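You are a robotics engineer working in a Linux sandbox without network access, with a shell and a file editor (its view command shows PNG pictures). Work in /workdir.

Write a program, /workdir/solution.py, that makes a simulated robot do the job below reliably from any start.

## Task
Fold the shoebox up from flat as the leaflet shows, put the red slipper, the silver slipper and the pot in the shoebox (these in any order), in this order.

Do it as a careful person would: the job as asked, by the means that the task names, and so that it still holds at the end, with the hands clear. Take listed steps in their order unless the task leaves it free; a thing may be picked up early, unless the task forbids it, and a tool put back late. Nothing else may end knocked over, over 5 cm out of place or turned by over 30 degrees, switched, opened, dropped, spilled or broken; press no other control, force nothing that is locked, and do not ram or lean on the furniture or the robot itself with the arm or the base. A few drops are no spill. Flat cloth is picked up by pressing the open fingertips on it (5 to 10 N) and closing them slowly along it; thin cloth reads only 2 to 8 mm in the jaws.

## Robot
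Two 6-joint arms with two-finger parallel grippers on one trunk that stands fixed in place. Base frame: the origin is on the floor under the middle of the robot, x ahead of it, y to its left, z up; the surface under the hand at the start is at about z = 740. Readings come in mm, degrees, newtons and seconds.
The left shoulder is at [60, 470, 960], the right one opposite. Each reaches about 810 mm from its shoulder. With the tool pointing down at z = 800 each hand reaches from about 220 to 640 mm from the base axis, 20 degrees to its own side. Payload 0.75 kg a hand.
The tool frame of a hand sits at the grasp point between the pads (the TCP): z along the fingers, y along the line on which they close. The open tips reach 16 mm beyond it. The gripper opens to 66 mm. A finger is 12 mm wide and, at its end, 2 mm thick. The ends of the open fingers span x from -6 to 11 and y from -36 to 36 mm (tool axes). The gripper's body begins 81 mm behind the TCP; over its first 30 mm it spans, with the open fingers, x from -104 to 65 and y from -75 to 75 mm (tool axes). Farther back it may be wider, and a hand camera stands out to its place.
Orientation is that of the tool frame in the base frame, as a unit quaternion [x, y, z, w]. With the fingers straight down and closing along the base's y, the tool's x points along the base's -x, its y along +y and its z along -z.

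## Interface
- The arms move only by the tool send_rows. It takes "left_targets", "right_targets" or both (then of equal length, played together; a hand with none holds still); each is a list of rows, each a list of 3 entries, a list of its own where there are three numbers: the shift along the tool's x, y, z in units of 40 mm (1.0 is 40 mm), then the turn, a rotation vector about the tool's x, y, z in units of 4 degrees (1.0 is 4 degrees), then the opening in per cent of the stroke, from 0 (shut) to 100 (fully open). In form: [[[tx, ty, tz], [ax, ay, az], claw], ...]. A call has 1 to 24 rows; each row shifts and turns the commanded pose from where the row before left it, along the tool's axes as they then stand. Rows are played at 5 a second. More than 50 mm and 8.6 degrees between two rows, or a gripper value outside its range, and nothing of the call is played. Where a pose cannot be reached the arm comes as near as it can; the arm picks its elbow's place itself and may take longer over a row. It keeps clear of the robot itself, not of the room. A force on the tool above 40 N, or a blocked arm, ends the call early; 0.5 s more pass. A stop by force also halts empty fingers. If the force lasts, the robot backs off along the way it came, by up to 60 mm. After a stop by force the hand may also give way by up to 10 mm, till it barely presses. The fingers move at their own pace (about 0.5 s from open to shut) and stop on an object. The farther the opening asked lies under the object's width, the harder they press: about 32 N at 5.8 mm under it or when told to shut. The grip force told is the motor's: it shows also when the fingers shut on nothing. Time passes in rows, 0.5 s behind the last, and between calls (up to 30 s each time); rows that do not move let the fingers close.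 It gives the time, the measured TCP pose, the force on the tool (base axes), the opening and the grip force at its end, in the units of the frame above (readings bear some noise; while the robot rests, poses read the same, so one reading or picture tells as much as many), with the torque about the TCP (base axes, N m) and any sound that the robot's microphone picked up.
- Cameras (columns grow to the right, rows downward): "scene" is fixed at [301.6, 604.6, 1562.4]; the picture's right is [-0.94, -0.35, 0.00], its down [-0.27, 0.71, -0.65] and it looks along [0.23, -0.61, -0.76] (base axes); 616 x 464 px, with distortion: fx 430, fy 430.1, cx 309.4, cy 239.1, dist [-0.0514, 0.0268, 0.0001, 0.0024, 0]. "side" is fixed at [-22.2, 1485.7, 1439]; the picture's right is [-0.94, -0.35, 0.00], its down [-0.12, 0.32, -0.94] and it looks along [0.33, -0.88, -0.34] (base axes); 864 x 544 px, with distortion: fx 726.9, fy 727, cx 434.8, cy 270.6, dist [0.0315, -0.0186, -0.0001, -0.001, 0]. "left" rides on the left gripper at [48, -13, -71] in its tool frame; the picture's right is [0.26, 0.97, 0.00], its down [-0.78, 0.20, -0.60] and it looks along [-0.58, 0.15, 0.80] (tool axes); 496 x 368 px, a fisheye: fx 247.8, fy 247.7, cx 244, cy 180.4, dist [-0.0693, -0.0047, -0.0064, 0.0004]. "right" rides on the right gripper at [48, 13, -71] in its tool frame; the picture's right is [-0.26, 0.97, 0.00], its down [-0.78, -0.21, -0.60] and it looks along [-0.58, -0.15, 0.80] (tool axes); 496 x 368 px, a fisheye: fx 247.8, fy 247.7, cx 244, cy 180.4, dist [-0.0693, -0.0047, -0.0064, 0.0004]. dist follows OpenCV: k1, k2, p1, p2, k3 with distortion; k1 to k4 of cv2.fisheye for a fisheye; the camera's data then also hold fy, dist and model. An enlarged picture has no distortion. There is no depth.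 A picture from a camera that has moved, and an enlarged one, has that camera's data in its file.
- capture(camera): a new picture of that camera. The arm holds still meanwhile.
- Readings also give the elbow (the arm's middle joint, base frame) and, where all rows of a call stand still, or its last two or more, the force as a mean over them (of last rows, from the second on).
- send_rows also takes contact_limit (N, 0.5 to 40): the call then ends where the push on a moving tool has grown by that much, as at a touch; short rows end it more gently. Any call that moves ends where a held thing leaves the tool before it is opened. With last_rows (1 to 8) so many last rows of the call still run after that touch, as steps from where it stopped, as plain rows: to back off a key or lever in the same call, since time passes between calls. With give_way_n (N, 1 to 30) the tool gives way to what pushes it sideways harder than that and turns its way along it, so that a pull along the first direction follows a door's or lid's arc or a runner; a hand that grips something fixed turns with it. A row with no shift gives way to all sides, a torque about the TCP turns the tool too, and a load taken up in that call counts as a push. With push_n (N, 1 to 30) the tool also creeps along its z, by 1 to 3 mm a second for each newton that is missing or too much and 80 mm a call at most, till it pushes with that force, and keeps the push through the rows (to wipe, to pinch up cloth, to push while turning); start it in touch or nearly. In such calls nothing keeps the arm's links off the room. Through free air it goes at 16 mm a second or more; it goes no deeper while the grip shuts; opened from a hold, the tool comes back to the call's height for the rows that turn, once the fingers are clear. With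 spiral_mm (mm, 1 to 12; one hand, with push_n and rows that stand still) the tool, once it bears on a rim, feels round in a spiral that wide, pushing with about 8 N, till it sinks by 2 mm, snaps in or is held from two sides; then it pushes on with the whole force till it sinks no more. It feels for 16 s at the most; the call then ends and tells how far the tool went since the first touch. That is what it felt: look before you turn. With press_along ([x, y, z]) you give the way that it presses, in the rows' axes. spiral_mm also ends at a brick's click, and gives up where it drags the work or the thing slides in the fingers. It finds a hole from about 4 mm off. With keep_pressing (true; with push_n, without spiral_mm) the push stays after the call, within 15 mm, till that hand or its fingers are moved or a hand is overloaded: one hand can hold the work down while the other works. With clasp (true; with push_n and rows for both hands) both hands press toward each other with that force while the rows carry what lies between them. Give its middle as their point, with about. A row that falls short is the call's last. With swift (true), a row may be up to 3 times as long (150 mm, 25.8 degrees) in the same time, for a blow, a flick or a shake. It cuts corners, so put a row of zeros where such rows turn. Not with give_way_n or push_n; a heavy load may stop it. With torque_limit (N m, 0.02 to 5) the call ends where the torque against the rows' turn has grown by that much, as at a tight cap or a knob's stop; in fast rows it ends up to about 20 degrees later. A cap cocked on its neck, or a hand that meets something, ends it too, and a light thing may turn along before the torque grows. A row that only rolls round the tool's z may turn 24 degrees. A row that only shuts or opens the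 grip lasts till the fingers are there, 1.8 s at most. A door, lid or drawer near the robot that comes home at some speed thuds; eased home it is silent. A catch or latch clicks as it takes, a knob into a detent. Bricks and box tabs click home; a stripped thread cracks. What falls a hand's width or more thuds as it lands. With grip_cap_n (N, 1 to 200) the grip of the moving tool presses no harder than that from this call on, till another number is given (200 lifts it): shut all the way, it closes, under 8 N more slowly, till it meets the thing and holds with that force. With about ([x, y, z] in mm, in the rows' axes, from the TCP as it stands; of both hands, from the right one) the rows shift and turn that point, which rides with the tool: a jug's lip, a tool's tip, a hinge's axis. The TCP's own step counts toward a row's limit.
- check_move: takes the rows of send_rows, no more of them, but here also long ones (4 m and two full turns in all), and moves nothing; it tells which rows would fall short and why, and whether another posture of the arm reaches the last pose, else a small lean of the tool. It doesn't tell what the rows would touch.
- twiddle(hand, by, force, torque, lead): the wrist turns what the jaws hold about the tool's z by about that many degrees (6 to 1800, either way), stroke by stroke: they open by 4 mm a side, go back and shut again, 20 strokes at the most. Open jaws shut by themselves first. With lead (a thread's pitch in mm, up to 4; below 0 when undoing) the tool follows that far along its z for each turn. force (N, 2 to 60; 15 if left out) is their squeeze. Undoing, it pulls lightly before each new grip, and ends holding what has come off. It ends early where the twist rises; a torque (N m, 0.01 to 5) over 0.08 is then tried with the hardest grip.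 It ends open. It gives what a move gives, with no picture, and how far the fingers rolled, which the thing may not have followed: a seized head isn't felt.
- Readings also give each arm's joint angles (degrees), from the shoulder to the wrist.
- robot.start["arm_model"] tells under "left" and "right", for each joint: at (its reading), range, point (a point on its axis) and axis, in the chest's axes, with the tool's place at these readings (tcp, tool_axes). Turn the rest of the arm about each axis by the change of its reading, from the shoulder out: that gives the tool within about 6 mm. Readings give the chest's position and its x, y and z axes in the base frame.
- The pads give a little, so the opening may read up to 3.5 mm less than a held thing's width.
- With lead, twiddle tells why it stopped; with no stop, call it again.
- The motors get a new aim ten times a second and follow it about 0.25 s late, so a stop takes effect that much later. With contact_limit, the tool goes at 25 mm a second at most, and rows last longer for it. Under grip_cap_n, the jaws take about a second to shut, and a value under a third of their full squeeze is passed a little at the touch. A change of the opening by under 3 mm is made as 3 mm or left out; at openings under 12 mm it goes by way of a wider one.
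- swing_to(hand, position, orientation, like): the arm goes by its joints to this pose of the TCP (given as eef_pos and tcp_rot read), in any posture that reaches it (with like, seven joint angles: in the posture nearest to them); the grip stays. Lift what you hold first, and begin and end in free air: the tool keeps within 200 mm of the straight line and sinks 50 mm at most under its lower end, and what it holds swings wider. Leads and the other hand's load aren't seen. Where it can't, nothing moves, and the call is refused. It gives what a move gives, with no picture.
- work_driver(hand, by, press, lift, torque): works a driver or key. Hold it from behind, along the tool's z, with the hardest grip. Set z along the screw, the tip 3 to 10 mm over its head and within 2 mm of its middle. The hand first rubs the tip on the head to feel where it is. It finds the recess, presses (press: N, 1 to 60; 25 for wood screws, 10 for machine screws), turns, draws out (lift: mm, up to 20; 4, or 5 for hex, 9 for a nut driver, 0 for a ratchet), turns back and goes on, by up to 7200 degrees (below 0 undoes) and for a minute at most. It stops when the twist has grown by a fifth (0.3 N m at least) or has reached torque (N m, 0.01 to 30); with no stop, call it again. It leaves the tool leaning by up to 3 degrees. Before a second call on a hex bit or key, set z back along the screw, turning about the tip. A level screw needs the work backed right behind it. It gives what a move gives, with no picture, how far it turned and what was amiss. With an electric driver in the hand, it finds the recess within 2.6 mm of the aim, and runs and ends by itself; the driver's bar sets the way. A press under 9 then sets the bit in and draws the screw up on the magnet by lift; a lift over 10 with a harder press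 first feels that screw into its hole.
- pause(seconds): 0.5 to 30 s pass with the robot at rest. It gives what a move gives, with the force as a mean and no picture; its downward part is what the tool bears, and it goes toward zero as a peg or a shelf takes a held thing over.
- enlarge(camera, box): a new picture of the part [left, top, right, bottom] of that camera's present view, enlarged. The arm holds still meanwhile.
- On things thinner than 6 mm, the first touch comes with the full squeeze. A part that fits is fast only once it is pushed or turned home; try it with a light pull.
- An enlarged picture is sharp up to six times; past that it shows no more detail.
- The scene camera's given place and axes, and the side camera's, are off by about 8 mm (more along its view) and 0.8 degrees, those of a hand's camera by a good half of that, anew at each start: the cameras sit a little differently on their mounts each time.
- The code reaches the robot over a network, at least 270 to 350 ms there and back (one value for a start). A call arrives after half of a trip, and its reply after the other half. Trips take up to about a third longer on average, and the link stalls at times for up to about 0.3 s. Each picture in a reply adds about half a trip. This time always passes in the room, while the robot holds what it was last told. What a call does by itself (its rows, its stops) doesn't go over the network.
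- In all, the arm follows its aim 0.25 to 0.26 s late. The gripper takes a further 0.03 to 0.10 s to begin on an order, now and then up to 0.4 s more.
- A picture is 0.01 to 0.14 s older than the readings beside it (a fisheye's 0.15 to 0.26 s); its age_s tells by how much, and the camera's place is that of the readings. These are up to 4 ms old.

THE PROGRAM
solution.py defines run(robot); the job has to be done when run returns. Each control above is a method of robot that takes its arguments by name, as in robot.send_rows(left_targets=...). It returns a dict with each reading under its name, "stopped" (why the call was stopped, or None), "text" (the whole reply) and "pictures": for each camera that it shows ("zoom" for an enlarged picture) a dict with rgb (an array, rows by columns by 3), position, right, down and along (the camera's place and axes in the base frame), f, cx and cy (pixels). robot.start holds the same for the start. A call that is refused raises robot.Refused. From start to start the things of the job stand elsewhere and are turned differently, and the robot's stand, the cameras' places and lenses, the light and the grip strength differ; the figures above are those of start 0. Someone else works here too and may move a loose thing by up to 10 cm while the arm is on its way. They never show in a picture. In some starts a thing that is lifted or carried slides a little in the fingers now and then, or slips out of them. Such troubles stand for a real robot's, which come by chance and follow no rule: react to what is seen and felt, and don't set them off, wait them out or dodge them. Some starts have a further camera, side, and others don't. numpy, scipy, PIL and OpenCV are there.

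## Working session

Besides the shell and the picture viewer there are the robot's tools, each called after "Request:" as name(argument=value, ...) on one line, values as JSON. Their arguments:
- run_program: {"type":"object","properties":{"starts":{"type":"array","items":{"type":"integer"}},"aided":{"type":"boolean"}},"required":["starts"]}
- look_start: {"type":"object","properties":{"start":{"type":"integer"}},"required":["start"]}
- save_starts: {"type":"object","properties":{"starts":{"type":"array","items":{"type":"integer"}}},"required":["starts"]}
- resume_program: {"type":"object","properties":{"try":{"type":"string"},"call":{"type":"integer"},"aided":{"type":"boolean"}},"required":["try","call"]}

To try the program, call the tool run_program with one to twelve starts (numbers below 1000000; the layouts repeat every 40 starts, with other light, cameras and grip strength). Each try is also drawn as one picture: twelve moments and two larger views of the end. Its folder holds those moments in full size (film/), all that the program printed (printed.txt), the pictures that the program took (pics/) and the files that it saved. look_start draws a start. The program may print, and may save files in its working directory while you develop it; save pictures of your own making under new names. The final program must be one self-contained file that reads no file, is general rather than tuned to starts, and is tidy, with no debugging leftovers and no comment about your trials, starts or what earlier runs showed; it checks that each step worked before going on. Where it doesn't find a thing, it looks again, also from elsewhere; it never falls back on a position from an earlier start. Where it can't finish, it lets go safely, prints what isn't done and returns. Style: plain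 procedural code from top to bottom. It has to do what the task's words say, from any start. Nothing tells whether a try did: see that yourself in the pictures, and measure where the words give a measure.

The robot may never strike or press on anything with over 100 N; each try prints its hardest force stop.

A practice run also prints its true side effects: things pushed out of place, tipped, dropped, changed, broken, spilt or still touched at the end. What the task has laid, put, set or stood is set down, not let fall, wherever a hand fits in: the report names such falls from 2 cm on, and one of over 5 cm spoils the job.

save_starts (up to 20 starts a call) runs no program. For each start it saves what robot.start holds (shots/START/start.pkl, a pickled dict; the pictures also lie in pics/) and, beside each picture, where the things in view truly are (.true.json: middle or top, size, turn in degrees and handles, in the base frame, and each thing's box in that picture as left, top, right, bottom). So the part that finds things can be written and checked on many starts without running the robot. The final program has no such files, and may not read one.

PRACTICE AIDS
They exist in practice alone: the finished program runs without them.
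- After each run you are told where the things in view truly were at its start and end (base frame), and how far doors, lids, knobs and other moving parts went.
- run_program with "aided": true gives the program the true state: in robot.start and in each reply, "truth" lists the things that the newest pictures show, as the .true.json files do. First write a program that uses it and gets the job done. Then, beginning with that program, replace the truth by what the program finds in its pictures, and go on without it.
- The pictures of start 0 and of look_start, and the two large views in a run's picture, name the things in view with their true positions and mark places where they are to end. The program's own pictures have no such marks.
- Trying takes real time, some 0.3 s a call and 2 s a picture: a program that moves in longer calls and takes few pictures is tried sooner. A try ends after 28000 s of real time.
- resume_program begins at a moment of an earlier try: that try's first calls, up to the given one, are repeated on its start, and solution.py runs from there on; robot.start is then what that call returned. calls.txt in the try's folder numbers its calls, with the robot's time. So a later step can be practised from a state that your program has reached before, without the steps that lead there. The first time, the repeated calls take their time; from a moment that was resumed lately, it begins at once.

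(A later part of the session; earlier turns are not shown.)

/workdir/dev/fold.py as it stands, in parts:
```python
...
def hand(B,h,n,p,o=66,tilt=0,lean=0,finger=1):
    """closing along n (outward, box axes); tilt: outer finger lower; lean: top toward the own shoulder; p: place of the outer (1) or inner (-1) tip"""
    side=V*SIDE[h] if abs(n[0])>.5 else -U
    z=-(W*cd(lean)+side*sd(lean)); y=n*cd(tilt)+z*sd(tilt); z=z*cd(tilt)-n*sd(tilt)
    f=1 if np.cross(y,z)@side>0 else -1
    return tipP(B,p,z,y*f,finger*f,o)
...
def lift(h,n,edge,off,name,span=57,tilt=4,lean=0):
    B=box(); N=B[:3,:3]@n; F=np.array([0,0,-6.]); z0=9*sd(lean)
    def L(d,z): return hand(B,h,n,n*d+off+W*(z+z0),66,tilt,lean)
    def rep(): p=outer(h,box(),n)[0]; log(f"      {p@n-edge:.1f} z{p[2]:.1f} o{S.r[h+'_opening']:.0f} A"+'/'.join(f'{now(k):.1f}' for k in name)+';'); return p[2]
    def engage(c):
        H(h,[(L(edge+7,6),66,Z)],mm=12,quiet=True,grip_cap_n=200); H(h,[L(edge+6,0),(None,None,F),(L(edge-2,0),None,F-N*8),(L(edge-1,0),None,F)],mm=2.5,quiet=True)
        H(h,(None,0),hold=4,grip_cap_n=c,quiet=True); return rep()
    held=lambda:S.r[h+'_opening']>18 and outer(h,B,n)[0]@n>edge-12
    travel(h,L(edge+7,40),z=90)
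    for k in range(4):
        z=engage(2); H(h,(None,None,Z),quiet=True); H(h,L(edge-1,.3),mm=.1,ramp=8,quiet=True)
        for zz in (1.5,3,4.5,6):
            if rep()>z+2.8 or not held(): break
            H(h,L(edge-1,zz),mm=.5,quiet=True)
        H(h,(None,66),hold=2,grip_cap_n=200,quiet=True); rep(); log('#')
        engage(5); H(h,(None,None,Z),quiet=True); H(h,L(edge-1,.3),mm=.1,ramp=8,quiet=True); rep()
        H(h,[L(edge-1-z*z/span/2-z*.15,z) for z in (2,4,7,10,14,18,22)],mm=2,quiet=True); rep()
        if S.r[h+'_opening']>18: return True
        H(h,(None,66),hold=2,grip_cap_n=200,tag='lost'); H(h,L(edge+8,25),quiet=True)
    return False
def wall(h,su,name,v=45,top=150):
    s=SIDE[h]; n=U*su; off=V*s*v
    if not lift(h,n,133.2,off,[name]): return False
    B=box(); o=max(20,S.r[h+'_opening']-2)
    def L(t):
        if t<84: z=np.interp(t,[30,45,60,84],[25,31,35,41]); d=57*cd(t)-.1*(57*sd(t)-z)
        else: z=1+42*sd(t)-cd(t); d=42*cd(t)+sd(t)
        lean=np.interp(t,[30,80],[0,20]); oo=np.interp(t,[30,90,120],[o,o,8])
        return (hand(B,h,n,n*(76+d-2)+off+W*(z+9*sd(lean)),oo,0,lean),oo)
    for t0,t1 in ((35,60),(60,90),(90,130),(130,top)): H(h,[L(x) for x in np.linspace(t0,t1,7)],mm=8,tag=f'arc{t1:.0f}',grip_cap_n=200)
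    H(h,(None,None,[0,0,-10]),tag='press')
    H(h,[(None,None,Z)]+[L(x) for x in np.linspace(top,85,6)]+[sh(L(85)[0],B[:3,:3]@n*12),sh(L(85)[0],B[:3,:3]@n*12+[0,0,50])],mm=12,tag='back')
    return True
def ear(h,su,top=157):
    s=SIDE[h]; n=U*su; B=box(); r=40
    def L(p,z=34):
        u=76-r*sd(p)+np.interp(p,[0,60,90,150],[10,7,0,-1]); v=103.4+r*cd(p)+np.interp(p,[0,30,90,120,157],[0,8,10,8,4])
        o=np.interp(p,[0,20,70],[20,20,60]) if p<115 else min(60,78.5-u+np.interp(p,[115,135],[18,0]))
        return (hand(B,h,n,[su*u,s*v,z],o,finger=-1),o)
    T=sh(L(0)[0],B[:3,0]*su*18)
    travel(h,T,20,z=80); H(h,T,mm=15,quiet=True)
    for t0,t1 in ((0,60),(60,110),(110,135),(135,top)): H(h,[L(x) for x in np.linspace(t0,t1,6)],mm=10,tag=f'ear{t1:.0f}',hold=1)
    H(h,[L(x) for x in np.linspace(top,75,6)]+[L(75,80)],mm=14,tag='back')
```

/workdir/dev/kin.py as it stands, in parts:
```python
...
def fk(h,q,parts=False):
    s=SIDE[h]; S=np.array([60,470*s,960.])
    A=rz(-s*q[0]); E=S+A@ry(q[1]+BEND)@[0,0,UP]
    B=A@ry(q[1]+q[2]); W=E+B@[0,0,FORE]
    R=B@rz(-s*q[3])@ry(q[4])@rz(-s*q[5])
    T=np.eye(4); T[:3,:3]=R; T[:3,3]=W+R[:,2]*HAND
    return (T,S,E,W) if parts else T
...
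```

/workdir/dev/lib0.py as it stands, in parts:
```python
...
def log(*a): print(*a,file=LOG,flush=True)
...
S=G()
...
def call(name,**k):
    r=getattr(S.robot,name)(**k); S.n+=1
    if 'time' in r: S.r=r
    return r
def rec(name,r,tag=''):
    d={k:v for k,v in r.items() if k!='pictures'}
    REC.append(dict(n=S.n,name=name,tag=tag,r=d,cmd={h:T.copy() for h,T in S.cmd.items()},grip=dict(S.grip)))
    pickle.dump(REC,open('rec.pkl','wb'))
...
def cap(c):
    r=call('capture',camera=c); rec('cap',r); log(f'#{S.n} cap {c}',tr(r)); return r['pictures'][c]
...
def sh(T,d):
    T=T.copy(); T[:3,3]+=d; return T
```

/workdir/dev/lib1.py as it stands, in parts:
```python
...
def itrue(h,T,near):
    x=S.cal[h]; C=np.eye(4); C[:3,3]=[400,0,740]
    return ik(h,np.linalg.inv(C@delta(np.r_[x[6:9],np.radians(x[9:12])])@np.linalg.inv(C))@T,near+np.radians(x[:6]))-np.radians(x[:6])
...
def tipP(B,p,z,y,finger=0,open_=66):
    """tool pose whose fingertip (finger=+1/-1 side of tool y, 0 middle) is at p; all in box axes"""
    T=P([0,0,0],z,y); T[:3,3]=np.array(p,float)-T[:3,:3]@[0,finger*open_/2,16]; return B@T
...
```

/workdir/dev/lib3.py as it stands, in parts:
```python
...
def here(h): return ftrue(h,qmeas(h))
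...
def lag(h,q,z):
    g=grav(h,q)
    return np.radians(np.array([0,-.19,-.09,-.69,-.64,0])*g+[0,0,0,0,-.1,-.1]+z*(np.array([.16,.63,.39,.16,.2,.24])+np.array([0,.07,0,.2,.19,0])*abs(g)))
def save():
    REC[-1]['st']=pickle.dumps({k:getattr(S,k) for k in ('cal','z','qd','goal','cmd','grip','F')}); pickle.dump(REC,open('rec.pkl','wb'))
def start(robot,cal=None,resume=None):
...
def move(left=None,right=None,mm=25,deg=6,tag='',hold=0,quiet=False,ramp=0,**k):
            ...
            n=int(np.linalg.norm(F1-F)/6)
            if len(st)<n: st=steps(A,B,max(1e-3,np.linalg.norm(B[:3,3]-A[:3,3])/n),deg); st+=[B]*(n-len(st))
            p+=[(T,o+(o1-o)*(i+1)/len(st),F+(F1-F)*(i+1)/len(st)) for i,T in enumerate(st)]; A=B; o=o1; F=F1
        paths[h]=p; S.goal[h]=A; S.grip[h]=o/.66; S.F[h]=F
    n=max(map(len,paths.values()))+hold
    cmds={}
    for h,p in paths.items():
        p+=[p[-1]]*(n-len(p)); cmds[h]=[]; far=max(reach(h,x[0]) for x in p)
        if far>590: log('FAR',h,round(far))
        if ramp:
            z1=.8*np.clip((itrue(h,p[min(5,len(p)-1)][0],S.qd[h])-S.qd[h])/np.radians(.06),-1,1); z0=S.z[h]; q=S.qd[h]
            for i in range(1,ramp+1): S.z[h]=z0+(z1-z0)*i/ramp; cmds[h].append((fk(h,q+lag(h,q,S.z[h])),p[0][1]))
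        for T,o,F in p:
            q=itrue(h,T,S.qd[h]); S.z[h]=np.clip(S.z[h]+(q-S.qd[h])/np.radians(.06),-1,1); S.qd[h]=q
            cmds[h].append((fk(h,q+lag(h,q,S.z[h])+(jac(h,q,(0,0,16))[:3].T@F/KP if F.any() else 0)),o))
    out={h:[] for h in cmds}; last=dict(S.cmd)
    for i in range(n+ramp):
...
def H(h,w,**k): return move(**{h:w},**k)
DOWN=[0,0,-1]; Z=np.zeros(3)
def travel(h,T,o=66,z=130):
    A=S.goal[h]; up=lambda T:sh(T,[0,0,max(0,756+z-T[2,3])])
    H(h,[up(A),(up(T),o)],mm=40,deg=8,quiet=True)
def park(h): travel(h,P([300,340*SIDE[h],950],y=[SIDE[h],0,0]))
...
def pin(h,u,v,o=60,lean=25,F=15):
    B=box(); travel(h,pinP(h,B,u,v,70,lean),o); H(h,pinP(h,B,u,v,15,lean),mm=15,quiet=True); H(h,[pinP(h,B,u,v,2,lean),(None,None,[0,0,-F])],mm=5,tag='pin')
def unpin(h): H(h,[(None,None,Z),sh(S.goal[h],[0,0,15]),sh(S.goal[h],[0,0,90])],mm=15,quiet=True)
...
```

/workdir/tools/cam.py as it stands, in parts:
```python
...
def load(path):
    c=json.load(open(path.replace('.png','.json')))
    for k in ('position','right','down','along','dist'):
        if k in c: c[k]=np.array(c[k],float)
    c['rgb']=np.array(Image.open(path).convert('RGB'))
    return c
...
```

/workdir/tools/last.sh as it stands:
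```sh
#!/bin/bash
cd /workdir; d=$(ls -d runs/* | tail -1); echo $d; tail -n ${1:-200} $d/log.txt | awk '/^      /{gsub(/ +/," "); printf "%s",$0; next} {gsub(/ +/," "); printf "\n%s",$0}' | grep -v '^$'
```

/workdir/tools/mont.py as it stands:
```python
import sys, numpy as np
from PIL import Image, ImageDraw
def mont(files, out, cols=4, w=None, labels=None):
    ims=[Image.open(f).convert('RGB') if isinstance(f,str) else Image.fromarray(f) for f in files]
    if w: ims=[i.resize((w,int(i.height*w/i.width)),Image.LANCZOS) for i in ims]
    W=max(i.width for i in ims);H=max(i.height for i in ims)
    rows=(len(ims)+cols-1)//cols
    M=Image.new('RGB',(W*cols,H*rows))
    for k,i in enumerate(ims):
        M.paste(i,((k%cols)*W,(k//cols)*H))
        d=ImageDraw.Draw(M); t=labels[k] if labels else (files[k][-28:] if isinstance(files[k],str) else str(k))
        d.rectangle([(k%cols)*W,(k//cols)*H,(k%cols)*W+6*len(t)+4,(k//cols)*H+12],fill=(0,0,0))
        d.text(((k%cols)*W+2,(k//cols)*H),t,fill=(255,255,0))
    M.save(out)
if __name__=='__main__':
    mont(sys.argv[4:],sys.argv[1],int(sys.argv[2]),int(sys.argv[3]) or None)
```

Request:
run_program(starts=[39], aided=true)

```text
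start 39: the program ran to its end; ended at 291 s after 110 calls; force stops 1, the hardest at 40 N; side effects: shoebox is still touched; picture: runs/026_start39/film.png
truly, at the start (base frame, mm): shoebox middle [411.0, -17.0, 741.0], turned -91.0 degrees; red slipper middle [403.0, 336.0, 758.0], turned -56.0 degrees; shoebox inside top [415.0, -17.0, 742.0], turned -91.0 degrees; silver slipper middle [327.0, -298.0, 758.0], turned 14.0 degrees; pot middle [534.0, -286.0, 759.0], turned -86.0 degrees; shoebox left front ear middle [311.0, 123.0, 741.0], turned to 0.0 degrees (shut 90.0, open 0.0); shoebox right front ear middle [305.0, -152.0, 741.0], turned to 0.0 degrees (shut 90.0, open 0.0); shoebox right outer wall middle [408.0, -152.0, 741.0], turned to 0.0 degrees (shut 90.0, open 0.0); shoebox right wall top middle [407.0, -182.0, 741.0], turned to 0.0 degrees (shut 90.0, open 0.0); shoebox front wall middle [307.0, -15.0, 741.0], turned to 0.0 degrees (shut 90.0, open 0.0); shoebox right inner wall middle [407.0, -213.0, 741.0], turned to 0.0 degrees (shut 90.0, open 0.0); shoebox left outer wall middle [414.0, 117.0, 741.0], turned to 0.0 degrees (shut 90.0, open 0.0); shoebox left wall top middle [415.0, 148.0, 741.0], turned to 0.0 degrees (shut 90.0, open 0.0); shoebox left inner wall middle [416.0, 178.0, 741.0], turned to 0.0 degrees (shut 90.0, open 0.0); shoebox right back ear middle [511.0, -157.0, 741.0], turned to 0.0 degrees (shut 90.0, open 0.0); shoebox left back ear middle [517.0, 118.0, 741.0], turned to 0.0 degrees (shut 90.0, open 0.0)
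truly, at the end (base frame, mm): shoebox middle [419.0, 12.0, 741.0], turned -102.0 degrees; red slipper middle [403.0, 336.0, 758.0], turned -56.0 degrees; shoebox inside top [423.0, 11.0, 742.0], turned -102.0 degrees; silver slipper middle [327.0, -298.0, 758.0], turned 14.0 degrees; pot middle [534.0, -286.0, 759.0], turned -86.0 degrees; shoebox front wall middle [340.0, 29.0, 769.0], turned to 81.7 degrees (shut 90.0, open 0.0); shoebox left back ear middle [545.0, 126.0, 754.0], turned to 0.1 degrees (shut 90.0, open 0.0); shoebox right front ear middle [308.0, -105.0, 767.0], turned to -5.4 degrees (shut 90.0, open 0.0); shoebox right outer wall middle [390.0, -119.0, 741.0], turned to 0.1 degrees (shut 90.0, open 0.0); shoebox left outer wall middle [447.0, 144.0, 741.0], turned to 0.0 degrees (shut 90.0, open 0.0); shoebox left wall top middle [454.0, 174.0, 741.0], turned to 0.2 degrees (shut 90.0, open 0.0); shoebox back wall middle [518.0, -9.0, 755.0], turned to 28.3 degrees (shut 90.0, open 0.0); shoebox left inner wall middle [460.0, 203.0, 742.0], turned to 1.0 degrees (shut 90.0, open 0.0); shoebox right wall top middle [384.0, -149.0, 741.0], turned to 0.4 degrees (shut 90.0, open 0.0); shoebox left front ear middle [372.0, 163.0, 768.0], turned to 2.9 degrees (shut 90.0, open 0.0); shoebox right inner wall middle [377.0, -179.0, 741.0], turned to -0.0 degrees (shut 90.0, open 0.0)
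truly, parts that move: shoebox left front ear turns from 90 (shut) to 0 (open) degrees: 0 at the start, -18.5 to 14.7 on the way, 2.9 at the end; shoebox right front ear turns from 90 (shut) to 0 (open) degrees: 0 at the start, -18.5 to 0 on the way, -5.4 at the end; shoebox right outer wall turns from 90 (shut) to 0 (open) degrees: 0 at the start, -0.1 to 0.6 on the way, 0.1 at the end; shoebox right wall top turns from 90 (shut) to 0 (open) degrees: 0 at the start, 0 to 0.6 on the way, 0.4 at the end; shoebox front wall turns from 90 (shut) to 0 (open) degrees: 0 at the start, 0 to 146.6 on the way, 81.7 at the end; shoebox right inner wall turns from 90 (shut) to 0 (open) degrees: 0 at the start, 0 to 0 on the way, -0 at the end; shoebox left outer wall turns from 90 (shut) to 0 (open) degrees: 0 at the start, -2.4 to 0.4 on the way, 0 at the end; shoebox left wall top turns from 90 (shut) to 0 (open) degrees: 0 at the start, -0.2 to 0.7 on the way, 0.2 at the end
```

```bash
cd /workdir; tools/last.sh
```

```text
runs/026_start39
#5 press L[-1 0 0] F[-2 1 16] o30 R[-2 1 1] F[ 0 -0 16] o30 [411, -17] -91/0 RWT=0 
#6 drag L[-0 -1 1] F[ 8 -7 2] o30 R[ 5 -7 1] F[ 0 -7 12] o30 [392, 35] -90/0 LWT=1 RWT=1 
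#7 off L[ 0 -1 -0] F[-2 1 -5] o30 R[ 1 1 -0] F[ 1 -1 -5] o30 [391, 38] -91/0 LWT=1 RWT=1 
#10 pin R[ 3 -0 4] F[-6 -5 18] o4 [391, 39] -90/0 LWT=1 RWT=1  0.6 z0.2 o54 A-0.0; 0.7 z1.8 o54 A1.3; 0.7 z2.4 o54 A1.3; 0.6 z2.8 o54 A1.3; 0.5 z3.3 o54 A1.3; 1.2 z5.5 o66 A1.0;
# 0.1 z0.2 o45 A0.8; -0.1 z1.1 o46 A1.6; -2.5 z17.5 o46 A18.6;
#27 arc60 L[-4 -4 5] F[-0 -6 -1] o45 [395, 38] -92/0 FW=59 LWT=1 RWT=0 
#28 arc90 L[-1 -1 0] F[-7 6 2] o45 [395, 38] -92/0 FW=90 LWT=1 RWT=0 
#29 arc130 L[-1 -0 2] F[-6 7 5] o9 [395, 38] -92/0 FW=128 LWT=1 RWT=0 
#30 arc150 L[-1 -0 3] F[-6 6 8] o11 [395, 38] -92/0 FW=145 LFE=-14 RFE=-14 LWT=1 RWT=0 
#31 press L[ 0 -1 2] F[-4 2 11] o11 [395, 38] -92/0 FW=147 LFE=-18 RFE=-18 LWT=1 RWT=0 
#32 back L[1 0 0] F[-0 2 -4] o44 [395, 38] -92/0 FW=82 LFE=-5 RFE=-5 LWT=1 RWT=0 
#37 pin R[-1 2 5] F[-5 -3 20] o4 [395, 40] -92/0 FW=82 LFE=-5 RFE=-5 LWT=1 RWT=0 
FAR left 607
FAR left 606
FAR left 601
FAR left 595 -1.0 z-2.4 o52 A0.0;
FAR left 595
FAR left 595 -11.4 z3.5 o38 A1.2;
FAR left 595 2.9 z6.8 o66 A1.2;
#
FAR left 601
FAR left 601
FAR left 595 -0.9 z-2.0 o41 A1.1;
FAR left 595
FAR left 595 -2.0 z7.3 o24 A10.4;
FAR left 595 -14.7 z34.3 o11 A40.8;
#51 lost L[ 2 -1 8] F[10 -8 -1] o66 [390, 44] -89/0 FW=81 BW=16 LFE=-5 RFE=-5 RWT=0 
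FAR left 603
FAR left 602
FAR left 601
FAR left 595 -4.8 z-0.8 o44 A14.6;
FAR left 595
FAR left 595 -7.6 z8.4 o31 A24.5;
FAR left 595 8.5 z11.8 o66 A17.1;
#
FAR left 601
FAR left 601
FAR left 595 -4.2 z-2.1 o47 A12.9;
FAR left 595
FAR left 595 -8.3 z10.5 o27 A26.2;
FAR left 595 -24.6 z31.3 o11 A53.0;
#65 lost L[ 1 -0 6] F[ 12 -10 -3] o65 [390, 44] -88/0 FW=81 BW=23 LFE=-5 RFE=-5 RWT=0 
FAR left 603
FAR left 602
FAR left 601
FAR left 595 -7.5 z-0.1 o43 A21.6;
FAR left 595
FAR left 595 -10.2 z10.4 o27 A30.0;
FAR left 595 8.3 z9.8 o66 A23.5;
#
FAR left 601
FAR left 601
FAR left 595 -8.3 z-1.9 o45 A21.4;
FAR left 595
FAR left 595 -12.2 z10.4 o28 A32.4;
FAR left 595 -28.9 z28.1 o11 A56.6;
#79 lost L[-1 1 5] F[ 2 -1 -4] o66 [391, 44] -88/0 FW=81 BW=27 LFE=-5 RFE=-5 
FAR left 603
FAR left 602
FAR left 601
FAR left 595 -7.1 z-1.5 o46 A18.9;
FAR left 595
FAR left 595 -12.2 z9.6 o28 A31.1;
FAR left 595 6.2 z8.7 o66 A27.1;
#
FAR left 601
FAR left 601
FAR left 595 -10.4 z1.0 o40 A26.4;
FAR left 595
FAR left 595 -15.2 z10.8 o27 A36.3;
FAR left 595 -30.9 z26.3 o12 A58.3;
#93 lost L[-2 -0 6] F[ 5 -4 -4] o66 [391, 44] -88/0 FW=81 BW=29 LFE=-5 RFE=-5 
FAR left 603
FAR left 607
#97 ear60 L[-2 12 7] F[-11 23 12] o51 [398, 39] -92/0 FW=99 BW=29 LFE=14 RFE=-5 LOW=-1 LIW=1 
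#98 ear110 L[ 2 18 6] F[-10 25 8] o59 [407, 31, 742] -97/1 FW=103 BW=29 LFE=15 RFE=-5 LOW=-2 LIW=2 ROW=1 
#99 ear135 L[ 5 22 7] F[-11 35 15] o31 [407, 30, 742] -97/1 FW=103 BW=29 LFE=14 RFE=-5 LOW=-2 LIW=2 ROW=1 
#100 ear157 L[0 0 0] F[-2 3 4] o21 [407, 30, 742] -97/1 FW=103 BW=29 LFE=14 RFE=-5 LOW=-2 LIW=2 ROW=1 STOP stopped in row 5 (left hand): the force on the tool passed its limit at 40 N (the readings 
#101 back L[ 2 -4 7] F[-0 1 -6] o60 [419, 12] -102/0 FW=82 BW=28 LFE=3 RFE=-5 LIW=1 
FAR left 611
FAR left 609
FAR left 598
#104 ear60 L[ 2 -5 9] F[-13 9 1] o52 [419, 12] -102/0 FW=82 BW=28 LFE=3 RFE=-5 LIW=1 
#105 ear110 L[ 2 -5 10] F[-13 11 0] o60 [419, 12] -102/0 FW=82 BW=28 LFE=3 RFE=-5 LIW=1 
#106 ear135 L[ 2 -5 10] F[-12 12 1] o32 [419, 12] -102/0 FW=82 BW=28 LFE=3 RFE=-5 LIW=1 
FAR left 598
#107 ear157 L[ 2 -5 10] F[-14 13 0] o19 [419, 12] -102/0 FW=82 BW=28 LFE=3 RFE=-5 LIW=1 
FAR left 598
#108 back L[ 3 -4 11] F[-0 0 -4] o60 [419, 12] -102/0 FW=82 BW=28 LFE=3 RFE=-5 LIW=1 
#109 cap scene box[419, 12, 741] -102/0 FW=82 BW=28 LFE=3 RFE=-5 LIW=1
#110 cap left box[419, 12, 741] -102/0 FW=82 BW=28 LFE=3 RFE=-5 LIW=1
```

```bash
cd /workdir; ls runs/026_start39/film runs/026_start39/pics; grep -E "^ *(9[5-9]|10[01])\b" runs/026_start39/calls.txt | cut -c1-100; python tools/mont.py view/m.png 2 620 runs/026_start39/film/10_* runs/026_start39/film/11_*
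```

```text
runs/026_start39/film:
00_0s.png
01_21s.png
02_42s.png
03_65s.png
04_85s.png
05_106s.png
06_123s.png
07_157s.png
08_186s.png
09_221s.png
10_263s.png
11_291s.png

runs/026_start39/pics:
000_left.json
000_left.png
000_right.json
000_right.png
000_scene.json
000_scene.png
000_side.json
000_side.png
139_scene.json
139_scene.png
140_left.json
140_left.png
95 258.5 s send_rows
96 260.2 s send_rows
97 262.7 s send_rows
98 265.0 s send_rows
99 267.3 s send_rows
100 269.2 s send_rows
101 272.4 s send_rows
```

View /workdir/view/m.png

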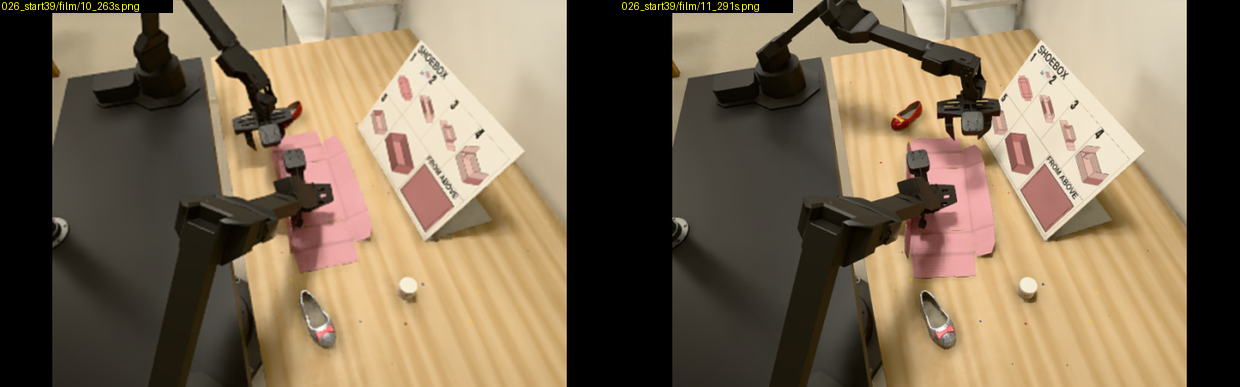

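```bash
cd /workdir; python - <<'E'
from PIL import Image
im=Image.open('runs/026_start39/film/10_263s.png'); print(im.size); w,h=im.size
im.crop((int(w*.3),int(h*.2),int(w*.65),int(h*.55))).resize((900,680),Image.LANCZOS).save('view/m.png')
import pickle,numpy as np
R=pickle.load(open('runs/026_start39/rec.pkl','rb'))
for e in R:
    if 95<=e['n']<=100: r=e['r']; print(e['n'],r['left_eef_pos'],r['left_joint angles'],r['right_force'],r['right_eef_pos'],r['text'][:150].replace('\n',' '))
E
```

```text
(640, 400)
95 [272.1, 179.4, 843.5] [53.2, 12.2, 0.0, 119.0, 1.7, 45.3, -37.8] [-2.9, -1.6, 19.0] [355.3, 8.3, 761.2] time: 258.5 left_eef_pos: [272.1, 179.4, 843.5] left_tcp_rot: [0.706, 0.708, -0.015, 0.029] left_force: [4.1, -5.1, -2.0] left_moment: [0.14, 0.07, -0
96 [271.1, 180.8, 796.7] [53.5, 18.8, 0.0, 120.9, 1.1, 37.2, -37.2] [-2.7, -0.2, 19.2] [355.3, 8.3, 761.2] time: 260.2 left_eef_pos: [271.1, 180.8, 796.7] left_tcp_rot: [0.706, 0.708, -0.01, 0.026] left_force: [1.1, -1.8, 2.7] left_moment: [0.15, 0.1, 0.02]
97 [310.5, 180.4, 796.7] [48.8, 22.6, 0.0, 114.0, 0.9, 41.7, -39.4] [-1.0, -5.0, 21.9] [360.3, 5.2, 761.2] time: 262.7 left_eef_pos: [310.5, 180.4, 796.7] left_tcp_rot: [0.691, 0.722, -0.006, 0.016] left_force: [-10.8, 22.6, 11.8] left_moment: [-0.1, -0.45,
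98 [321.2, 152.4, 795.2] [50.3, 26.8, 0.0, 106.5, 0.7, 45.4, -36.3] [1.6, -7.5, 23.1] [366.5, 1.0, 761.6] time: 265.0 left_eef_pos: [321.2, 152.4, 795.2] left_tcp_rot: [0.682, 0.731, -0.006, 0.011] left_force: [-10.1, 24.6, 8.2] left_moment: [-0.11, -0.49,
99 [330.3, 140.1, 796.4] [50.6, 28.8, 0.0, 102.4, 0.2, 47.6, -36.1] [0.8, -9.3, 26.1] [366.6, 0.7, 761.5] time: 267.3 left_eef_pos: [330.3, 140.1, 796.4] left_tcp_rot: [0.685, 0.728, -0.003, 0.01] left_force: [-11.2, 34.8, 15.0] left_moment: [-0.27, -0.49,
100 [335.0, 140.4, 796.5] [50.4, 29.4, 0.0, 101.4, -0.7, 48.3, -34.9] [0.0, 0.1, 2.9] [366.8, 0.5, 762.7] time: 269.2 left_eef_pos: [335.0, 140.4, 796.5] left_tcp_rot: [0.68, 0.733, 0.003, 0.009] left_force: [-2.4, 2.8, 3.5] left_moment: [-0.13, -0.13, 0.0
```

View /workdir/view/m.png

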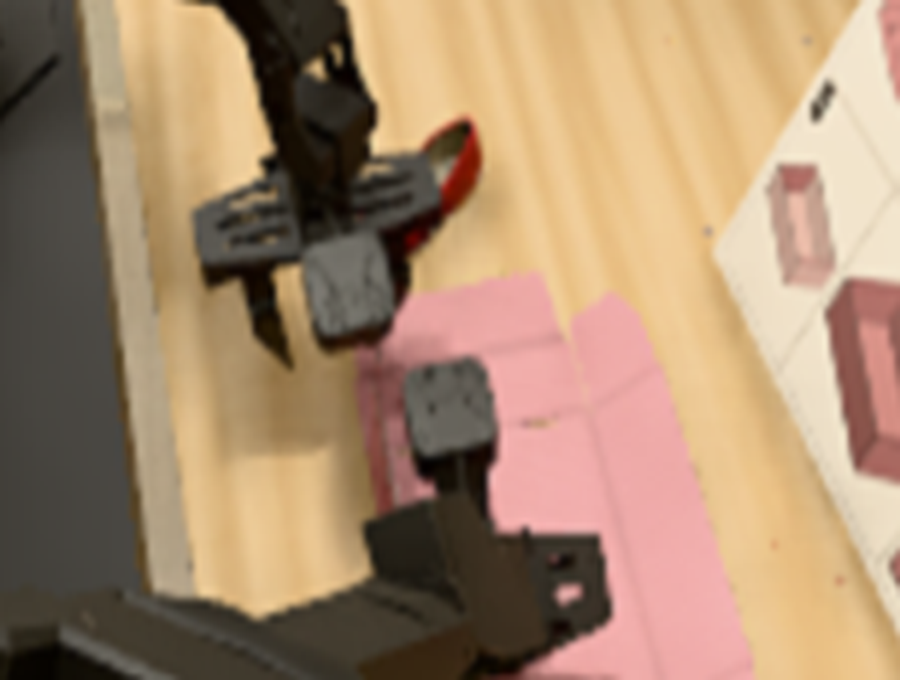

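```bash
cd /workdir; python - <<'E'
s=open('dev/fold.py').read()
s=s[:s.index('def ear(')]
s=s.replace("if S.r[h+'_opening']>18: return True","if S.r[h+'_opening']>6: return True")
s=s.replace("""    if not lift(h,n,133.2,off,[name]): return False
""","""    if now(name)>15:
        B=box(); T=hand(B,h,n,n*(76+57*cd(now(name))+8)+off+W*8,45); travel(h,T,45,z=90); H(h,T,mm=15,quiet=True)
    elif not lift(h,n,133.2,off,[name]): return False
""")
s+='''
def ear(h,su,top=157,r=48,z=40):
    s=SIDE[h]; B=box()
    def L(p,out=0,z=z):
        a=np.radians(p)*su*s; R=rz(a)
        return tipP(B,np.array([su*76,s*103.4,z])+R@[su*out,s*r,0],DOWN,R@[su*s,0,0],0)
    travel(h,L(0,9),44,z=90); H(h,L(0,9),mm=15,quiet=True); H(h,(None,0),hold=2,grip_cap_n=200,tag='pinch')
    for t0,t1 in ((0,80),(80,top)): H(h,[L(x,1) for x in np.linspace(t0,t1,9)],mm=10,deg=8,tag=f'ear{t1:.0f}')
    H(h,[L(x,1) for x in np.linspace(top,92,8)]+[(None,20),(None,20),L(92,1,80)],mm=14,deg=8,tag='back')
def end1(h):
    s=SIDE[h]; n=V*s; k=h[0].upper(); names=[k+'OW',k+'WT',k+'IW']
    if not lift(h,n,223,U*0,names,span=90): return False
    B=box(); o=max(20,S.r[h+'_opening']-2)
    def L(d,z): return (hand(B,h,n,n*d+W*z,o),o)
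    for seg in (((212,32),(204,42),(194,50)),((180,54),(165,54),(150,52)),((135,48),(120,45),(108,42))): H(h,[L(*x) for x in seg],mm=5,tag='raise',grip_cap_n=200)
    H(h,[L(140,40),L(215,40),L(215,100)],mm=15,tag='back')
def end2(h):
    s=SIDE[h]; n=V*s; B=box()
    def L(a,b):
        d=np.subtract(b,a); o=np.hypot(*d); return (hand(B,h,n,n*a[0]+W*a[1],o,np.degrees(np.arctan2(-d[1],d[0])),finger=-1),o)
    T,o=L((205,58),(248,34)); travel(h,T,o,z=130); H(h,T,mm=15,tag='pre')
    for a,b in (((150,68),(193,44)),((105,68),(148,44)),((65,66),(108,42)),((68,38),(107,30)),((82,22),(107,18)),((94,18),(107,18))):
        H(h,L(a,b),mm=5,deg=3,tag=f'roll{a}')
    H(h,(None,0),hold=3,tag='squeeze'); H(h,(None,20),hold=2,tag='open'); H(h,sh(S.goal[h],[0,0,100]),mm=12,tag='up')
'''
open('dev/fold.py','w').write(s)
E
cat > solution.py <<'E'
import sys,time; sys.path.insert(0,'/workdir/dev')
from fold import *
def run(robot):
    start(robot,resume=('/workdir/runs/026_start39',93))
    wall('left',1,'BW')
    unpin('right'); park('left')
    pin('right',20,-65,lean=30,o=4,F=14)
    ear('left',-1); ear('left',1)
    end1('left'); end2('left')
    cap('scene'); cap('left')
E
```

```text
(no output)
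```

Request:
resume_program(try="runs/026_start39", call=93, aided=true)

```text
start 39: the program ran to its end; ended at 502 s after 96 calls; force stops 0; side effects: shoebox is still touched; picture: runs/027_start39/film.png
truly, at the start (base frame, mm): shoebox middle [411.0, -17.0, 741.0], turned -91.0 degrees; red slipper middle [403.0, 336.0, 758.0], turned -56.0 degrees; shoebox inside top [415.0, -17.0, 742.0], turned -91.0 degrees; silver slipper middle [327.0, -298.0, 758.0], turned 14.0 degrees; pot middle [534.0, -286.0, 759.0], turned -86.0 degrees; shoebox left front ear middle [311.0, 123.0, 741.0], turned to 0.0 degrees (shut 90.0, open 0.0); shoebox right front ear middle [305.0, -152.0, 741.0], turned to 0.0 degrees (shut 90.0, open 0.0); shoebox right outer wall middle [408.0, -152.0, 741.0], turned to 0.0 degrees (shut 90.0, open 0.0); shoebox right wall top middle [407.0, -182.0, 741.0], turned to 0.0 degrees (shut 90.0, open 0.0); shoebox front wall middle [307.0, -15.0, 741.0], turned to 0.0 degrees (shut 90.0, open 0.0); shoebox right inner wall middle [407.0, -213.0, 741.0], turned to 0.0 degrees (shut 90.0, open 0.0); shoebox left outer wall middle [414.0, 117.0, 741.0], turned to 0.0 degrees (shut 90.0, open 0.0); shoebox left wall top middle [415.0, 148.0, 741.0], turned to 0.0 degrees (shut 90.0, open 0.0); shoebox left inner wall middle [416.0, 178.0, 741.0], turned to 0.0 degrees (shut 90.0, open 0.0); shoebox right back ear middle [511.0, -157.0, 741.0], turned to 0.0 degrees (shut 90.0, open 0.0); shoebox left back ear middle [517.0, 118.0, 741.0], turned to 0.0 degrees (shut 90.0, open 0.0)
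truly, at the end (base frame, mm): shoebox middle [392.0, 44.0, 741.0], turned -88.0 degrees; red slipper middle [403.0, 336.0, 758.0], turned -56.0 degrees; shoebox inside top [396.0, 44.0, 742.0], turned -88.0 degrees; silver slipper middle [327.0, -298.0, 758.0], turned 14.0 degrees; pot middle [534.0, -286.0, 759.0], turned -86.0 degrees; shoebox right outer wall middle [396.0, -90.0, 741.0], turned to 0.0 degrees (shut 90.0, open 0.0); shoebox right wall top middle [397.0, -121.0, 741.0], turned to 0.3 degrees (shut 90.0, open 0.0); shoebox right back ear middle [496.0, -91.0, 754.0], turned to 0.0 degrees (shut 90.0, open 0.0); shoebox back wall middle [493.0, 47.0, 755.0], turned to 28.2 degrees (shut 90.0, open 0.0); shoebox right front ear middle [313.0, -96.0, 767.0], turned to -5.3 degrees (shut 90.0, open 0.0); shoebox right inner wall middle [398.0, -152.0, 741.0], turned to -0.1 degrees (shut 90.0, open 0.0); shoebox front wall middle [312.0, 42.0, 769.0], turned to 81.0 degrees (shut 90.0, open 0.0); shoebox left outer wall middle [388.0, 178.0, 741.0], turned to 0.0 degrees (shut 90.0, open 0.0); shoebox left front ear middle [305.0, 179.0, 767.0], turned to -5.3 degrees (shut 90.0, open 0.0); shoebox left wall top middle [387.0, 209.0, 741.0], turned to 0.1 degrees (shut 90.0, open 0.0); shoebox left back ear middle [488.0, 185.0, 754.0], turned to 0.0 degrees (shut 90.0, open 0.0)
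truly, parts that move: shoebox left front ear turns from 90 (shut) to 0 (open) degrees: 0 at the start, -18.5 to 0.1 on the way, -5.3 at the end; shoebox right front ear turns from 90 (shut) to 0 (open) degrees: 0 at the start, -18.5 to 0 on the way, -5.3 at the end; shoebox right outer wall turns from 90 (shut) to 0 (open) degrees: 0 at the start, -0.1 to 0.1 on the way, 0 at the end; shoebox right wall top turns from 90 (shut) to 0 (open) degrees: 0 at the start, 0 to 0.6 on the way, 0.3 at the end; shoebox front wall turns from 90 (shut) to 0 (open) degrees: 0 at the start, 0 to 146.6 on the way, 81 at the end; shoebox right inner wall turns from 90 (shut) to 0 (open) degrees: 0 at the start, -0.1 to 0 on the way, -0.1 at the end; shoebox left outer wall turns from 90 (shut) to 0 (open) degrees: 0 at the start, 0 to 0.4 on the way, 0 at the end; shoebox left wall top turns from 90 (shut) to 0 (open) degrees: 0 at the start, 0 to 0.7 on the way, 0.1 at the end
```

```bash
cd /workdir; tools/last.sh | grep -v '^FAR left [0-9]*$'
```

```text
runs/027_start39
#96 arc60 L[-0 1 7] F[ 9 -9 -2] o42 [391, 44] -88/0 FW=81 BW=28 RFE=-5 
#97 arc90 L[-1 1 8] F[10 -6 -2] o42 [391, 44] -88/0 FW=81 BW=28 LFE=-5 RFE=-5 
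#98 arc130 L[-1 0 7] F[ 8 -7 -4] o8 [391, 44] -88/0 FW=81 BW=28 LFE=-5 RFE=-5 
#99 arc150 L[-2 1 7] F[ 2 -2 3] o8 [391, 44] -88/0 FW=81 BW=28 LFE=-5 RFE=-5 
#100 press L[-6 4 -4] F[ 1 -1 2] o8 [391, 44] -88/0 FW=81 BW=28 LFE=-5 RFE=-5 
#101 back L[0 3 7] F[-1 0 -6] o43 [391, 44] -88/0 FW=81 BW=28 LFE=-5 RFE=-5 
#106 pin R[1 0 4] F[-2 -2 16] o4 [391, 44] -88/0 FW=81 BW=28 LFE=-5 RFE=-5 
['left hand out of reach, approached as far as the arm can: row 19 (row 19: joint 6 at its end (1 is at the shoulder); short by 4.0 mm and 4.0 degrees)']
['left hand out of reach, approached as far as the arm can: row 1 (row 1: joint 6 at its end (1 is at the shoulder); short by 9.0 mm and 5.0 degrees)']
#109 pinch L[ 3 -4 2] F[-4 5 0] o0 [392, 44] -88/0 FW=81 BW=28 LFE=-5 RFE=-5 
['left hand out of reach, approached as far as the arm can: row 1 (row 1: joint 6 at its end (1 is at the shoulder); short by 8.0 mm and 4.0 degrees)']
#110 ear80 L[0 0 0] F[-4 6 0] o0 [392, 44] -88/0 FW=81 BW=28 LFE=-5 RFE=-5 
['left hand out of reach, approached as far as the arm can: row 1 (row 1: joint 6 at its end (1 is at the shoulder); short by 11.0 mm and 7.0 degrees)']
#111 ear157 L[0 0 0] F[-5 5 1] o0 [392, 44] -88/0 FW=81 BW=28 LFE=-5 RFE=-5 
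#113 back L[ 3 -5 7] F[-2 1 -5] o20 [392, 44] -88/0 FW=81 BW=28 LFE=-5 RFE=-5 
#116 pinch L[ 5 -7 7] F[ 3 -1 3] o0 [392, 44] -88/0 FW=81 BW=28 RFE=-5 
#117 ear80 L[ 3 -6 7] F[-7 7 1] o0 [392, 44] -88/0 FW=81 BW=28 RFE=-5 
#118 ear157 L[ 3 -7 7] F[-9 9 1] o0 [392, 44] -88/0 FW=81 BW=28 RFE=-5 
#119 back L[ 3 -6 8] F[-2 2 -6] o20 [392, 44] -88/0 FW=81 BW=28 LFE=-5 RFE=-5  -37.0 z4.1 o0 A-0.0/0.1/-0.1; -40.3 z8.0 o0 A-0.0/0.1/-0.1; -8.2 z6.2 o66 A-0.0/0.1/-0.1;
# -38.0 z5.1 o0 A0.0/0.1/-0.1; -39.4 z7.0 o0 A0.0/0.1/-0.1; -47.3 z31.0 o0 A0.0/0.1/-0.1;
#133 lost L[ 5 -9 7] F[ 0 -0 -5] o66 [392, 44] -88/0 BW=28 LFE=-5 RFE=-5  -37.4 z4.2 o1 A-0.0/0.1/-0.1; -40.4 z9.4 o1 A0.0/0.1/-0.1; -8.3 z7.5 o66 A0.0/0.1/-0.1;
# -37.1 z4.1 o0 A-0.0/0.1/-0.1; -40.3 z8.6 o0 A-0.0/0.1/-0.1; -47.5 z31.2 o0 A-0.0/0.1/-0.1;
#147 lost L[ 4 -8 8] F[-1 1 -5] o66 [392, 44] -88/0 BW=28 LFE=-5 RFE=-5  -37.7 z4.8 o0 A0.0/0.1/-0.1; -40.4 z8.4 o0 A0.0/0.1/-0.1; -8.4 z7.1 o66 A0.0/0.1/-0.1;
# -37.5 z3.6 o0 A-0.0/0.1/-0.1; -40.4 z9.0 o0 A-0.0/0.1/-0.1; -48.1 z31.6 o0 A-0.0/0.1/-0.1;
#161 lost L[ 3 -9 8] F[-1 1 -5] o66 [392, 44] -88/0 BW=28 LFE=-5 RFE=-5  -38.2 z5.3 o0 A-0.0/0.1/-0.1; -40.9 z9.6 o0 A0.0/0.1/-0.1; -8.4 z7.4 o66 A0.0/0.1/-0.1;
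# -39.6 z5.7 o0 A0.0/0.1/-0.1; -40.6 z10.1 o0 A0.0/0.1/-0.1; -48.2 z31.9 o0 A0.0/0.1/-0.1;
#175 lost L[ 3 -9 8] F[-1 1 -5] o66 [392, 44] -88/0 BW=28 LFE=-5 RFE=-5 
#178 pre L[ 2 -6 6] F[2 1 3] o49 [392, 44] -88/0 FW=81 BW=28 LFE=-5 RFE=-5 
#179 roll(150, 68) L[-0 -7 7] F[-6 4 2] o49 [392, 44] -88/0 BW=28 LFE=-5 RFE=-5 
#180 roll(105, 68) L[-1 -7 7] F[-6 4 2] o49 [392, 44] -88/0 BW=28 LFE=-5 RFE=-5 
#181 roll(65, 66) L[-0 -7 7] F[-6 5 1] o49 [392, 44] -88/0 FW=81 BW=28 LFE=-5 RFE=-5 
#182 roll(68, 38) L[-1 -9 8] F[-6 6 1] o41 [392, 44] -88/0 FW=81 BW=28 LFE=-5 RFE=-5 
#183 roll(82, 22) L[-1 -9 8] F[-7 6 2] o26 [392, 44] -88/0 FW=81 BW=28 LFE=-5 RFE=-5 
#184 roll(94, 18) L[ 1 -9 8] F[-6 7 2] o13 [392, 44] -88/0 FW=81 BW=28 LFE=-5 RFE=-5 
#185 squeeze L[ 1 -9 8] F[-6 7 2] o0 [392, 44] -88/0 FW=81 BW=28 LFE=-5 RFE=-5 
#186 open L[ 1 -9 8] F[-2 3 2] o20 [392, 44] -88/0 FW=81 BW=28 LFE=-5 RFE=-5 
#187 up L[-0 -9 9] F[-0 1 -5] o20 [392, 44] -88/0 FW=81 BW=28 LFE=-5 RFE=-5 
#188 cap scene box[392, 44, 741] -88/0 FW=81 BW=28 LFE=-5 RFE=-5
#189 cap left box[392, 44, 741] -88/0 FW=81 BW=28 LFE=-5 RFE=-5
```

```bash
cd /workdir; cat >> dev/lib3.py <<'E'
def swing(h,T,o=None):
    q=itrue(h,T,np.radians([50,30,100,0,45,0])); S.z[h]=np.clip((q-S.qd[h])/np.radians(.5),-1,1); C=fk(h,q+lag(h,q,S.z[h]))
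    r=call('swing_to',hand=h,position=list(map(float,C[:3,3])),orientation=list(map(float,Rot.from_matrix(C[:3,:3]).as_quat())),like=list(map(float,np.insert(np.degrees(q),2,0))))
    S.cmd[h]=C; S.qd[h]=q; S.goal[h]=T; rec('swing',r); save()
    e=here(h)[:3,3]-T[:3,3]
    if np.linalg.norm(e)>5 or r['stopped']: log('swing err',e,r['stopped'])
def travel(h,T,o=66,z=130):
    A=S.goal[h]; up=lambda T:sh(T,[0,0,max(0,756+z-T[2,3])])
    H(h,(up(A),o),mm=30,deg=8,quiet=True); swing(h,up(T))
E
sed -i 's/    if far>590: log/    if far>585: log/' dev/lib3.py
cat > solution.py <<'E'
import sys,time; sys.path.insert(0,'/workdir/dev')
from fold import *
def run(robot):
    start(robot,resume=('/workdir/runs/026_start39',93))
    wall('left',1,'BW',v=60)
    unpin('right'); park('left')
    pin('right',20,-65,lean=30,o=4,F=14)
    ear('left',-1); ear('left',1)
    end1('left'); end2('left')
    cap('scene'); cap('left')
E
```

```text
(no output)
```

Request:
resume_program(try="runs/026_start39", call=93, aided=true)

```text
start 39: the program ran to its end; ended at 413 s after 65 calls; force stops 0; side effects: shoebox is still touched; picture: runs/028_start39/film.png
truly, at the start (base frame, mm): shoebox middle [411.0, -17.0, 741.0], turned -91.0 degrees; red slipper middle [403.0, 336.0, 758.0], turned -56.0 degrees; shoebox inside top [415.0, -17.0, 742.0], turned -91.0 degrees; silver slipper middle [327.0, -298.0, 758.0], turned 14.0 degrees; pot middle [534.0, -286.0, 759.0], turned -86.0 degrees; shoebox left front ear middle [311.0, 123.0, 741.0], turned to 0.0 degrees (shut 90.0, open 0.0); shoebox right front ear middle [305.0, -152.0, 741.0], turned to 0.0 degrees (shut 90.0, open 0.0); shoebox right outer wall middle [408.0, -152.0, 741.0], turned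 to 0.0 degrees (shut 90.0, open 0.0); shoebox right wall top middle [407.0, -182.0, 741.0], turned to 0.0 degrees (shut 90.0, open 0.0); shoebox front wall middle [307.0, -15.0, 741.0], turned to 0.0 degrees (shut 90.0, open 0.0); shoebox right inner wall middle [407.0, -213.0, 741.0], turned to 0.0 degrees (shut 90.0, open 0.0); shoebox left outer wall middle [414.0, 117.0, 741.0], turned to 0.0 degrees (shut 90.0, open 0.0); shoebox left wall top middle [415.0, 148.0, 741.0], turned to 0.0 degrees (shut 90.0, open 0.0); shoebox left inner wall middle [416.0, 178.0, 741.0], turned to 0.0 degrees (shut 90.0, open 0.0); shoebox right back ear middle [511.0, -157.0, 741.0], turned to 0.0 degrees (shut 90.0, open 0.0); shoebox left back ear middle [517.0, 118.0, 741.0], turned to 0.0 degrees (shut 90.0, open 0.0)
truly, at the end (base frame, mm): shoebox middle [396.0, 47.0, 741.0], turned -91.0 degrees; red slipper middle [403.0, 336.0, 758.0], turned -56.0 degrees; shoebox inside top [400.0, 47.0, 742.0], turned -91.0 degrees; silver slipper middle [327.0, -298.0, 758.0], turned 14.0 degrees; pot middle [534.0, -286.0, 759.0], turned -86.0 degrees; shoebox right outer wall middle [395.0, -87.0, 741.0], turned to 0.3 degrees (shut 90.0, open 0.0); shoebox right back ear middle [478.0, -92.0, 767.0], turned to -0.9 degrees (shut 90.0, open 0.0); shoebox right wall top middle [394.0, -118.0, 741.0], turned to 0.3 degrees (shut 90.0, open 0.0); shoebox back wall middle [480.0, 46.0, 769.0], turned to 75.1 degrees (shut 90.0, open 0.0); shoebox left back ear middle [448.0, 155.0, 776.0], turned to 81.7 degrees (shut 90.0, open 0.0); shoebox left front ear middle [349.0, 158.0, 775.0], turned to 79.3 degrees (shut 90.0, open 0.0); shoebox right front ear middle [310.0, -89.0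, 767.0], turned to -5.3 degrees (shut 90.0, open 0.0); shoebox right inner wall middle [394.0, -148.0, 742.0], turned to -0.0 degrees (shut 90.0, open 0.0); shoebox left inner wall middle [398.0, 221.0, 772.0], turned to 3.0 degrees (shut 90.0, open 0.0); shoebox front wall middle [314.0, 48.0, 769.0], turned to 77.9 degrees (shut 90.0, open 0.0); shoebox left outer wall middle [398.0, 182.0, 741.0], turned to 0.0 degrees (shut 90.0, open 0.0)
truly, parts that move: shoebox left front ear turns from 90 (shut) to 0 (open) degrees: 0 at the start, -5.4 to 144.8 on the way, 79.3 at the end; shoebox right front ear turns from 90 (shut) to 0 (open) degrees: 0 at the start, -5.4 to 0 on the way, -5.3 at the end; shoebox right outer wall turns from 90 (shut) to 0 (open) degrees: 0 at the start, 0 to 0.4 on the way, 0.3 at the end; shoebox right wall top turns from 90 (shut) to 0 (open) degrees: 0 at the start, 0 to 0.4 on the way, 0.3 at the end; shoebox front wall turns from 90 (shut) to 0 (open) degrees: 0 at the start, 0 to 89.3 on the way, 77.9 at the end; shoebox right inner wall turns from 90 (shut) to 0 (open) degrees: 0 at the start, 0 to 0 on the way, -0 at the end; shoebox left outer wall turns from 90 (shut) to 0 (open) degrees: 0 at the start, 0 to 6.2 on the way, 0 at the end; shoebox left wall top turns from 90 (shut) to 0 (open) degrees: 0 at the start, 0 to 132.3 on the way, 67.2 at the end
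```

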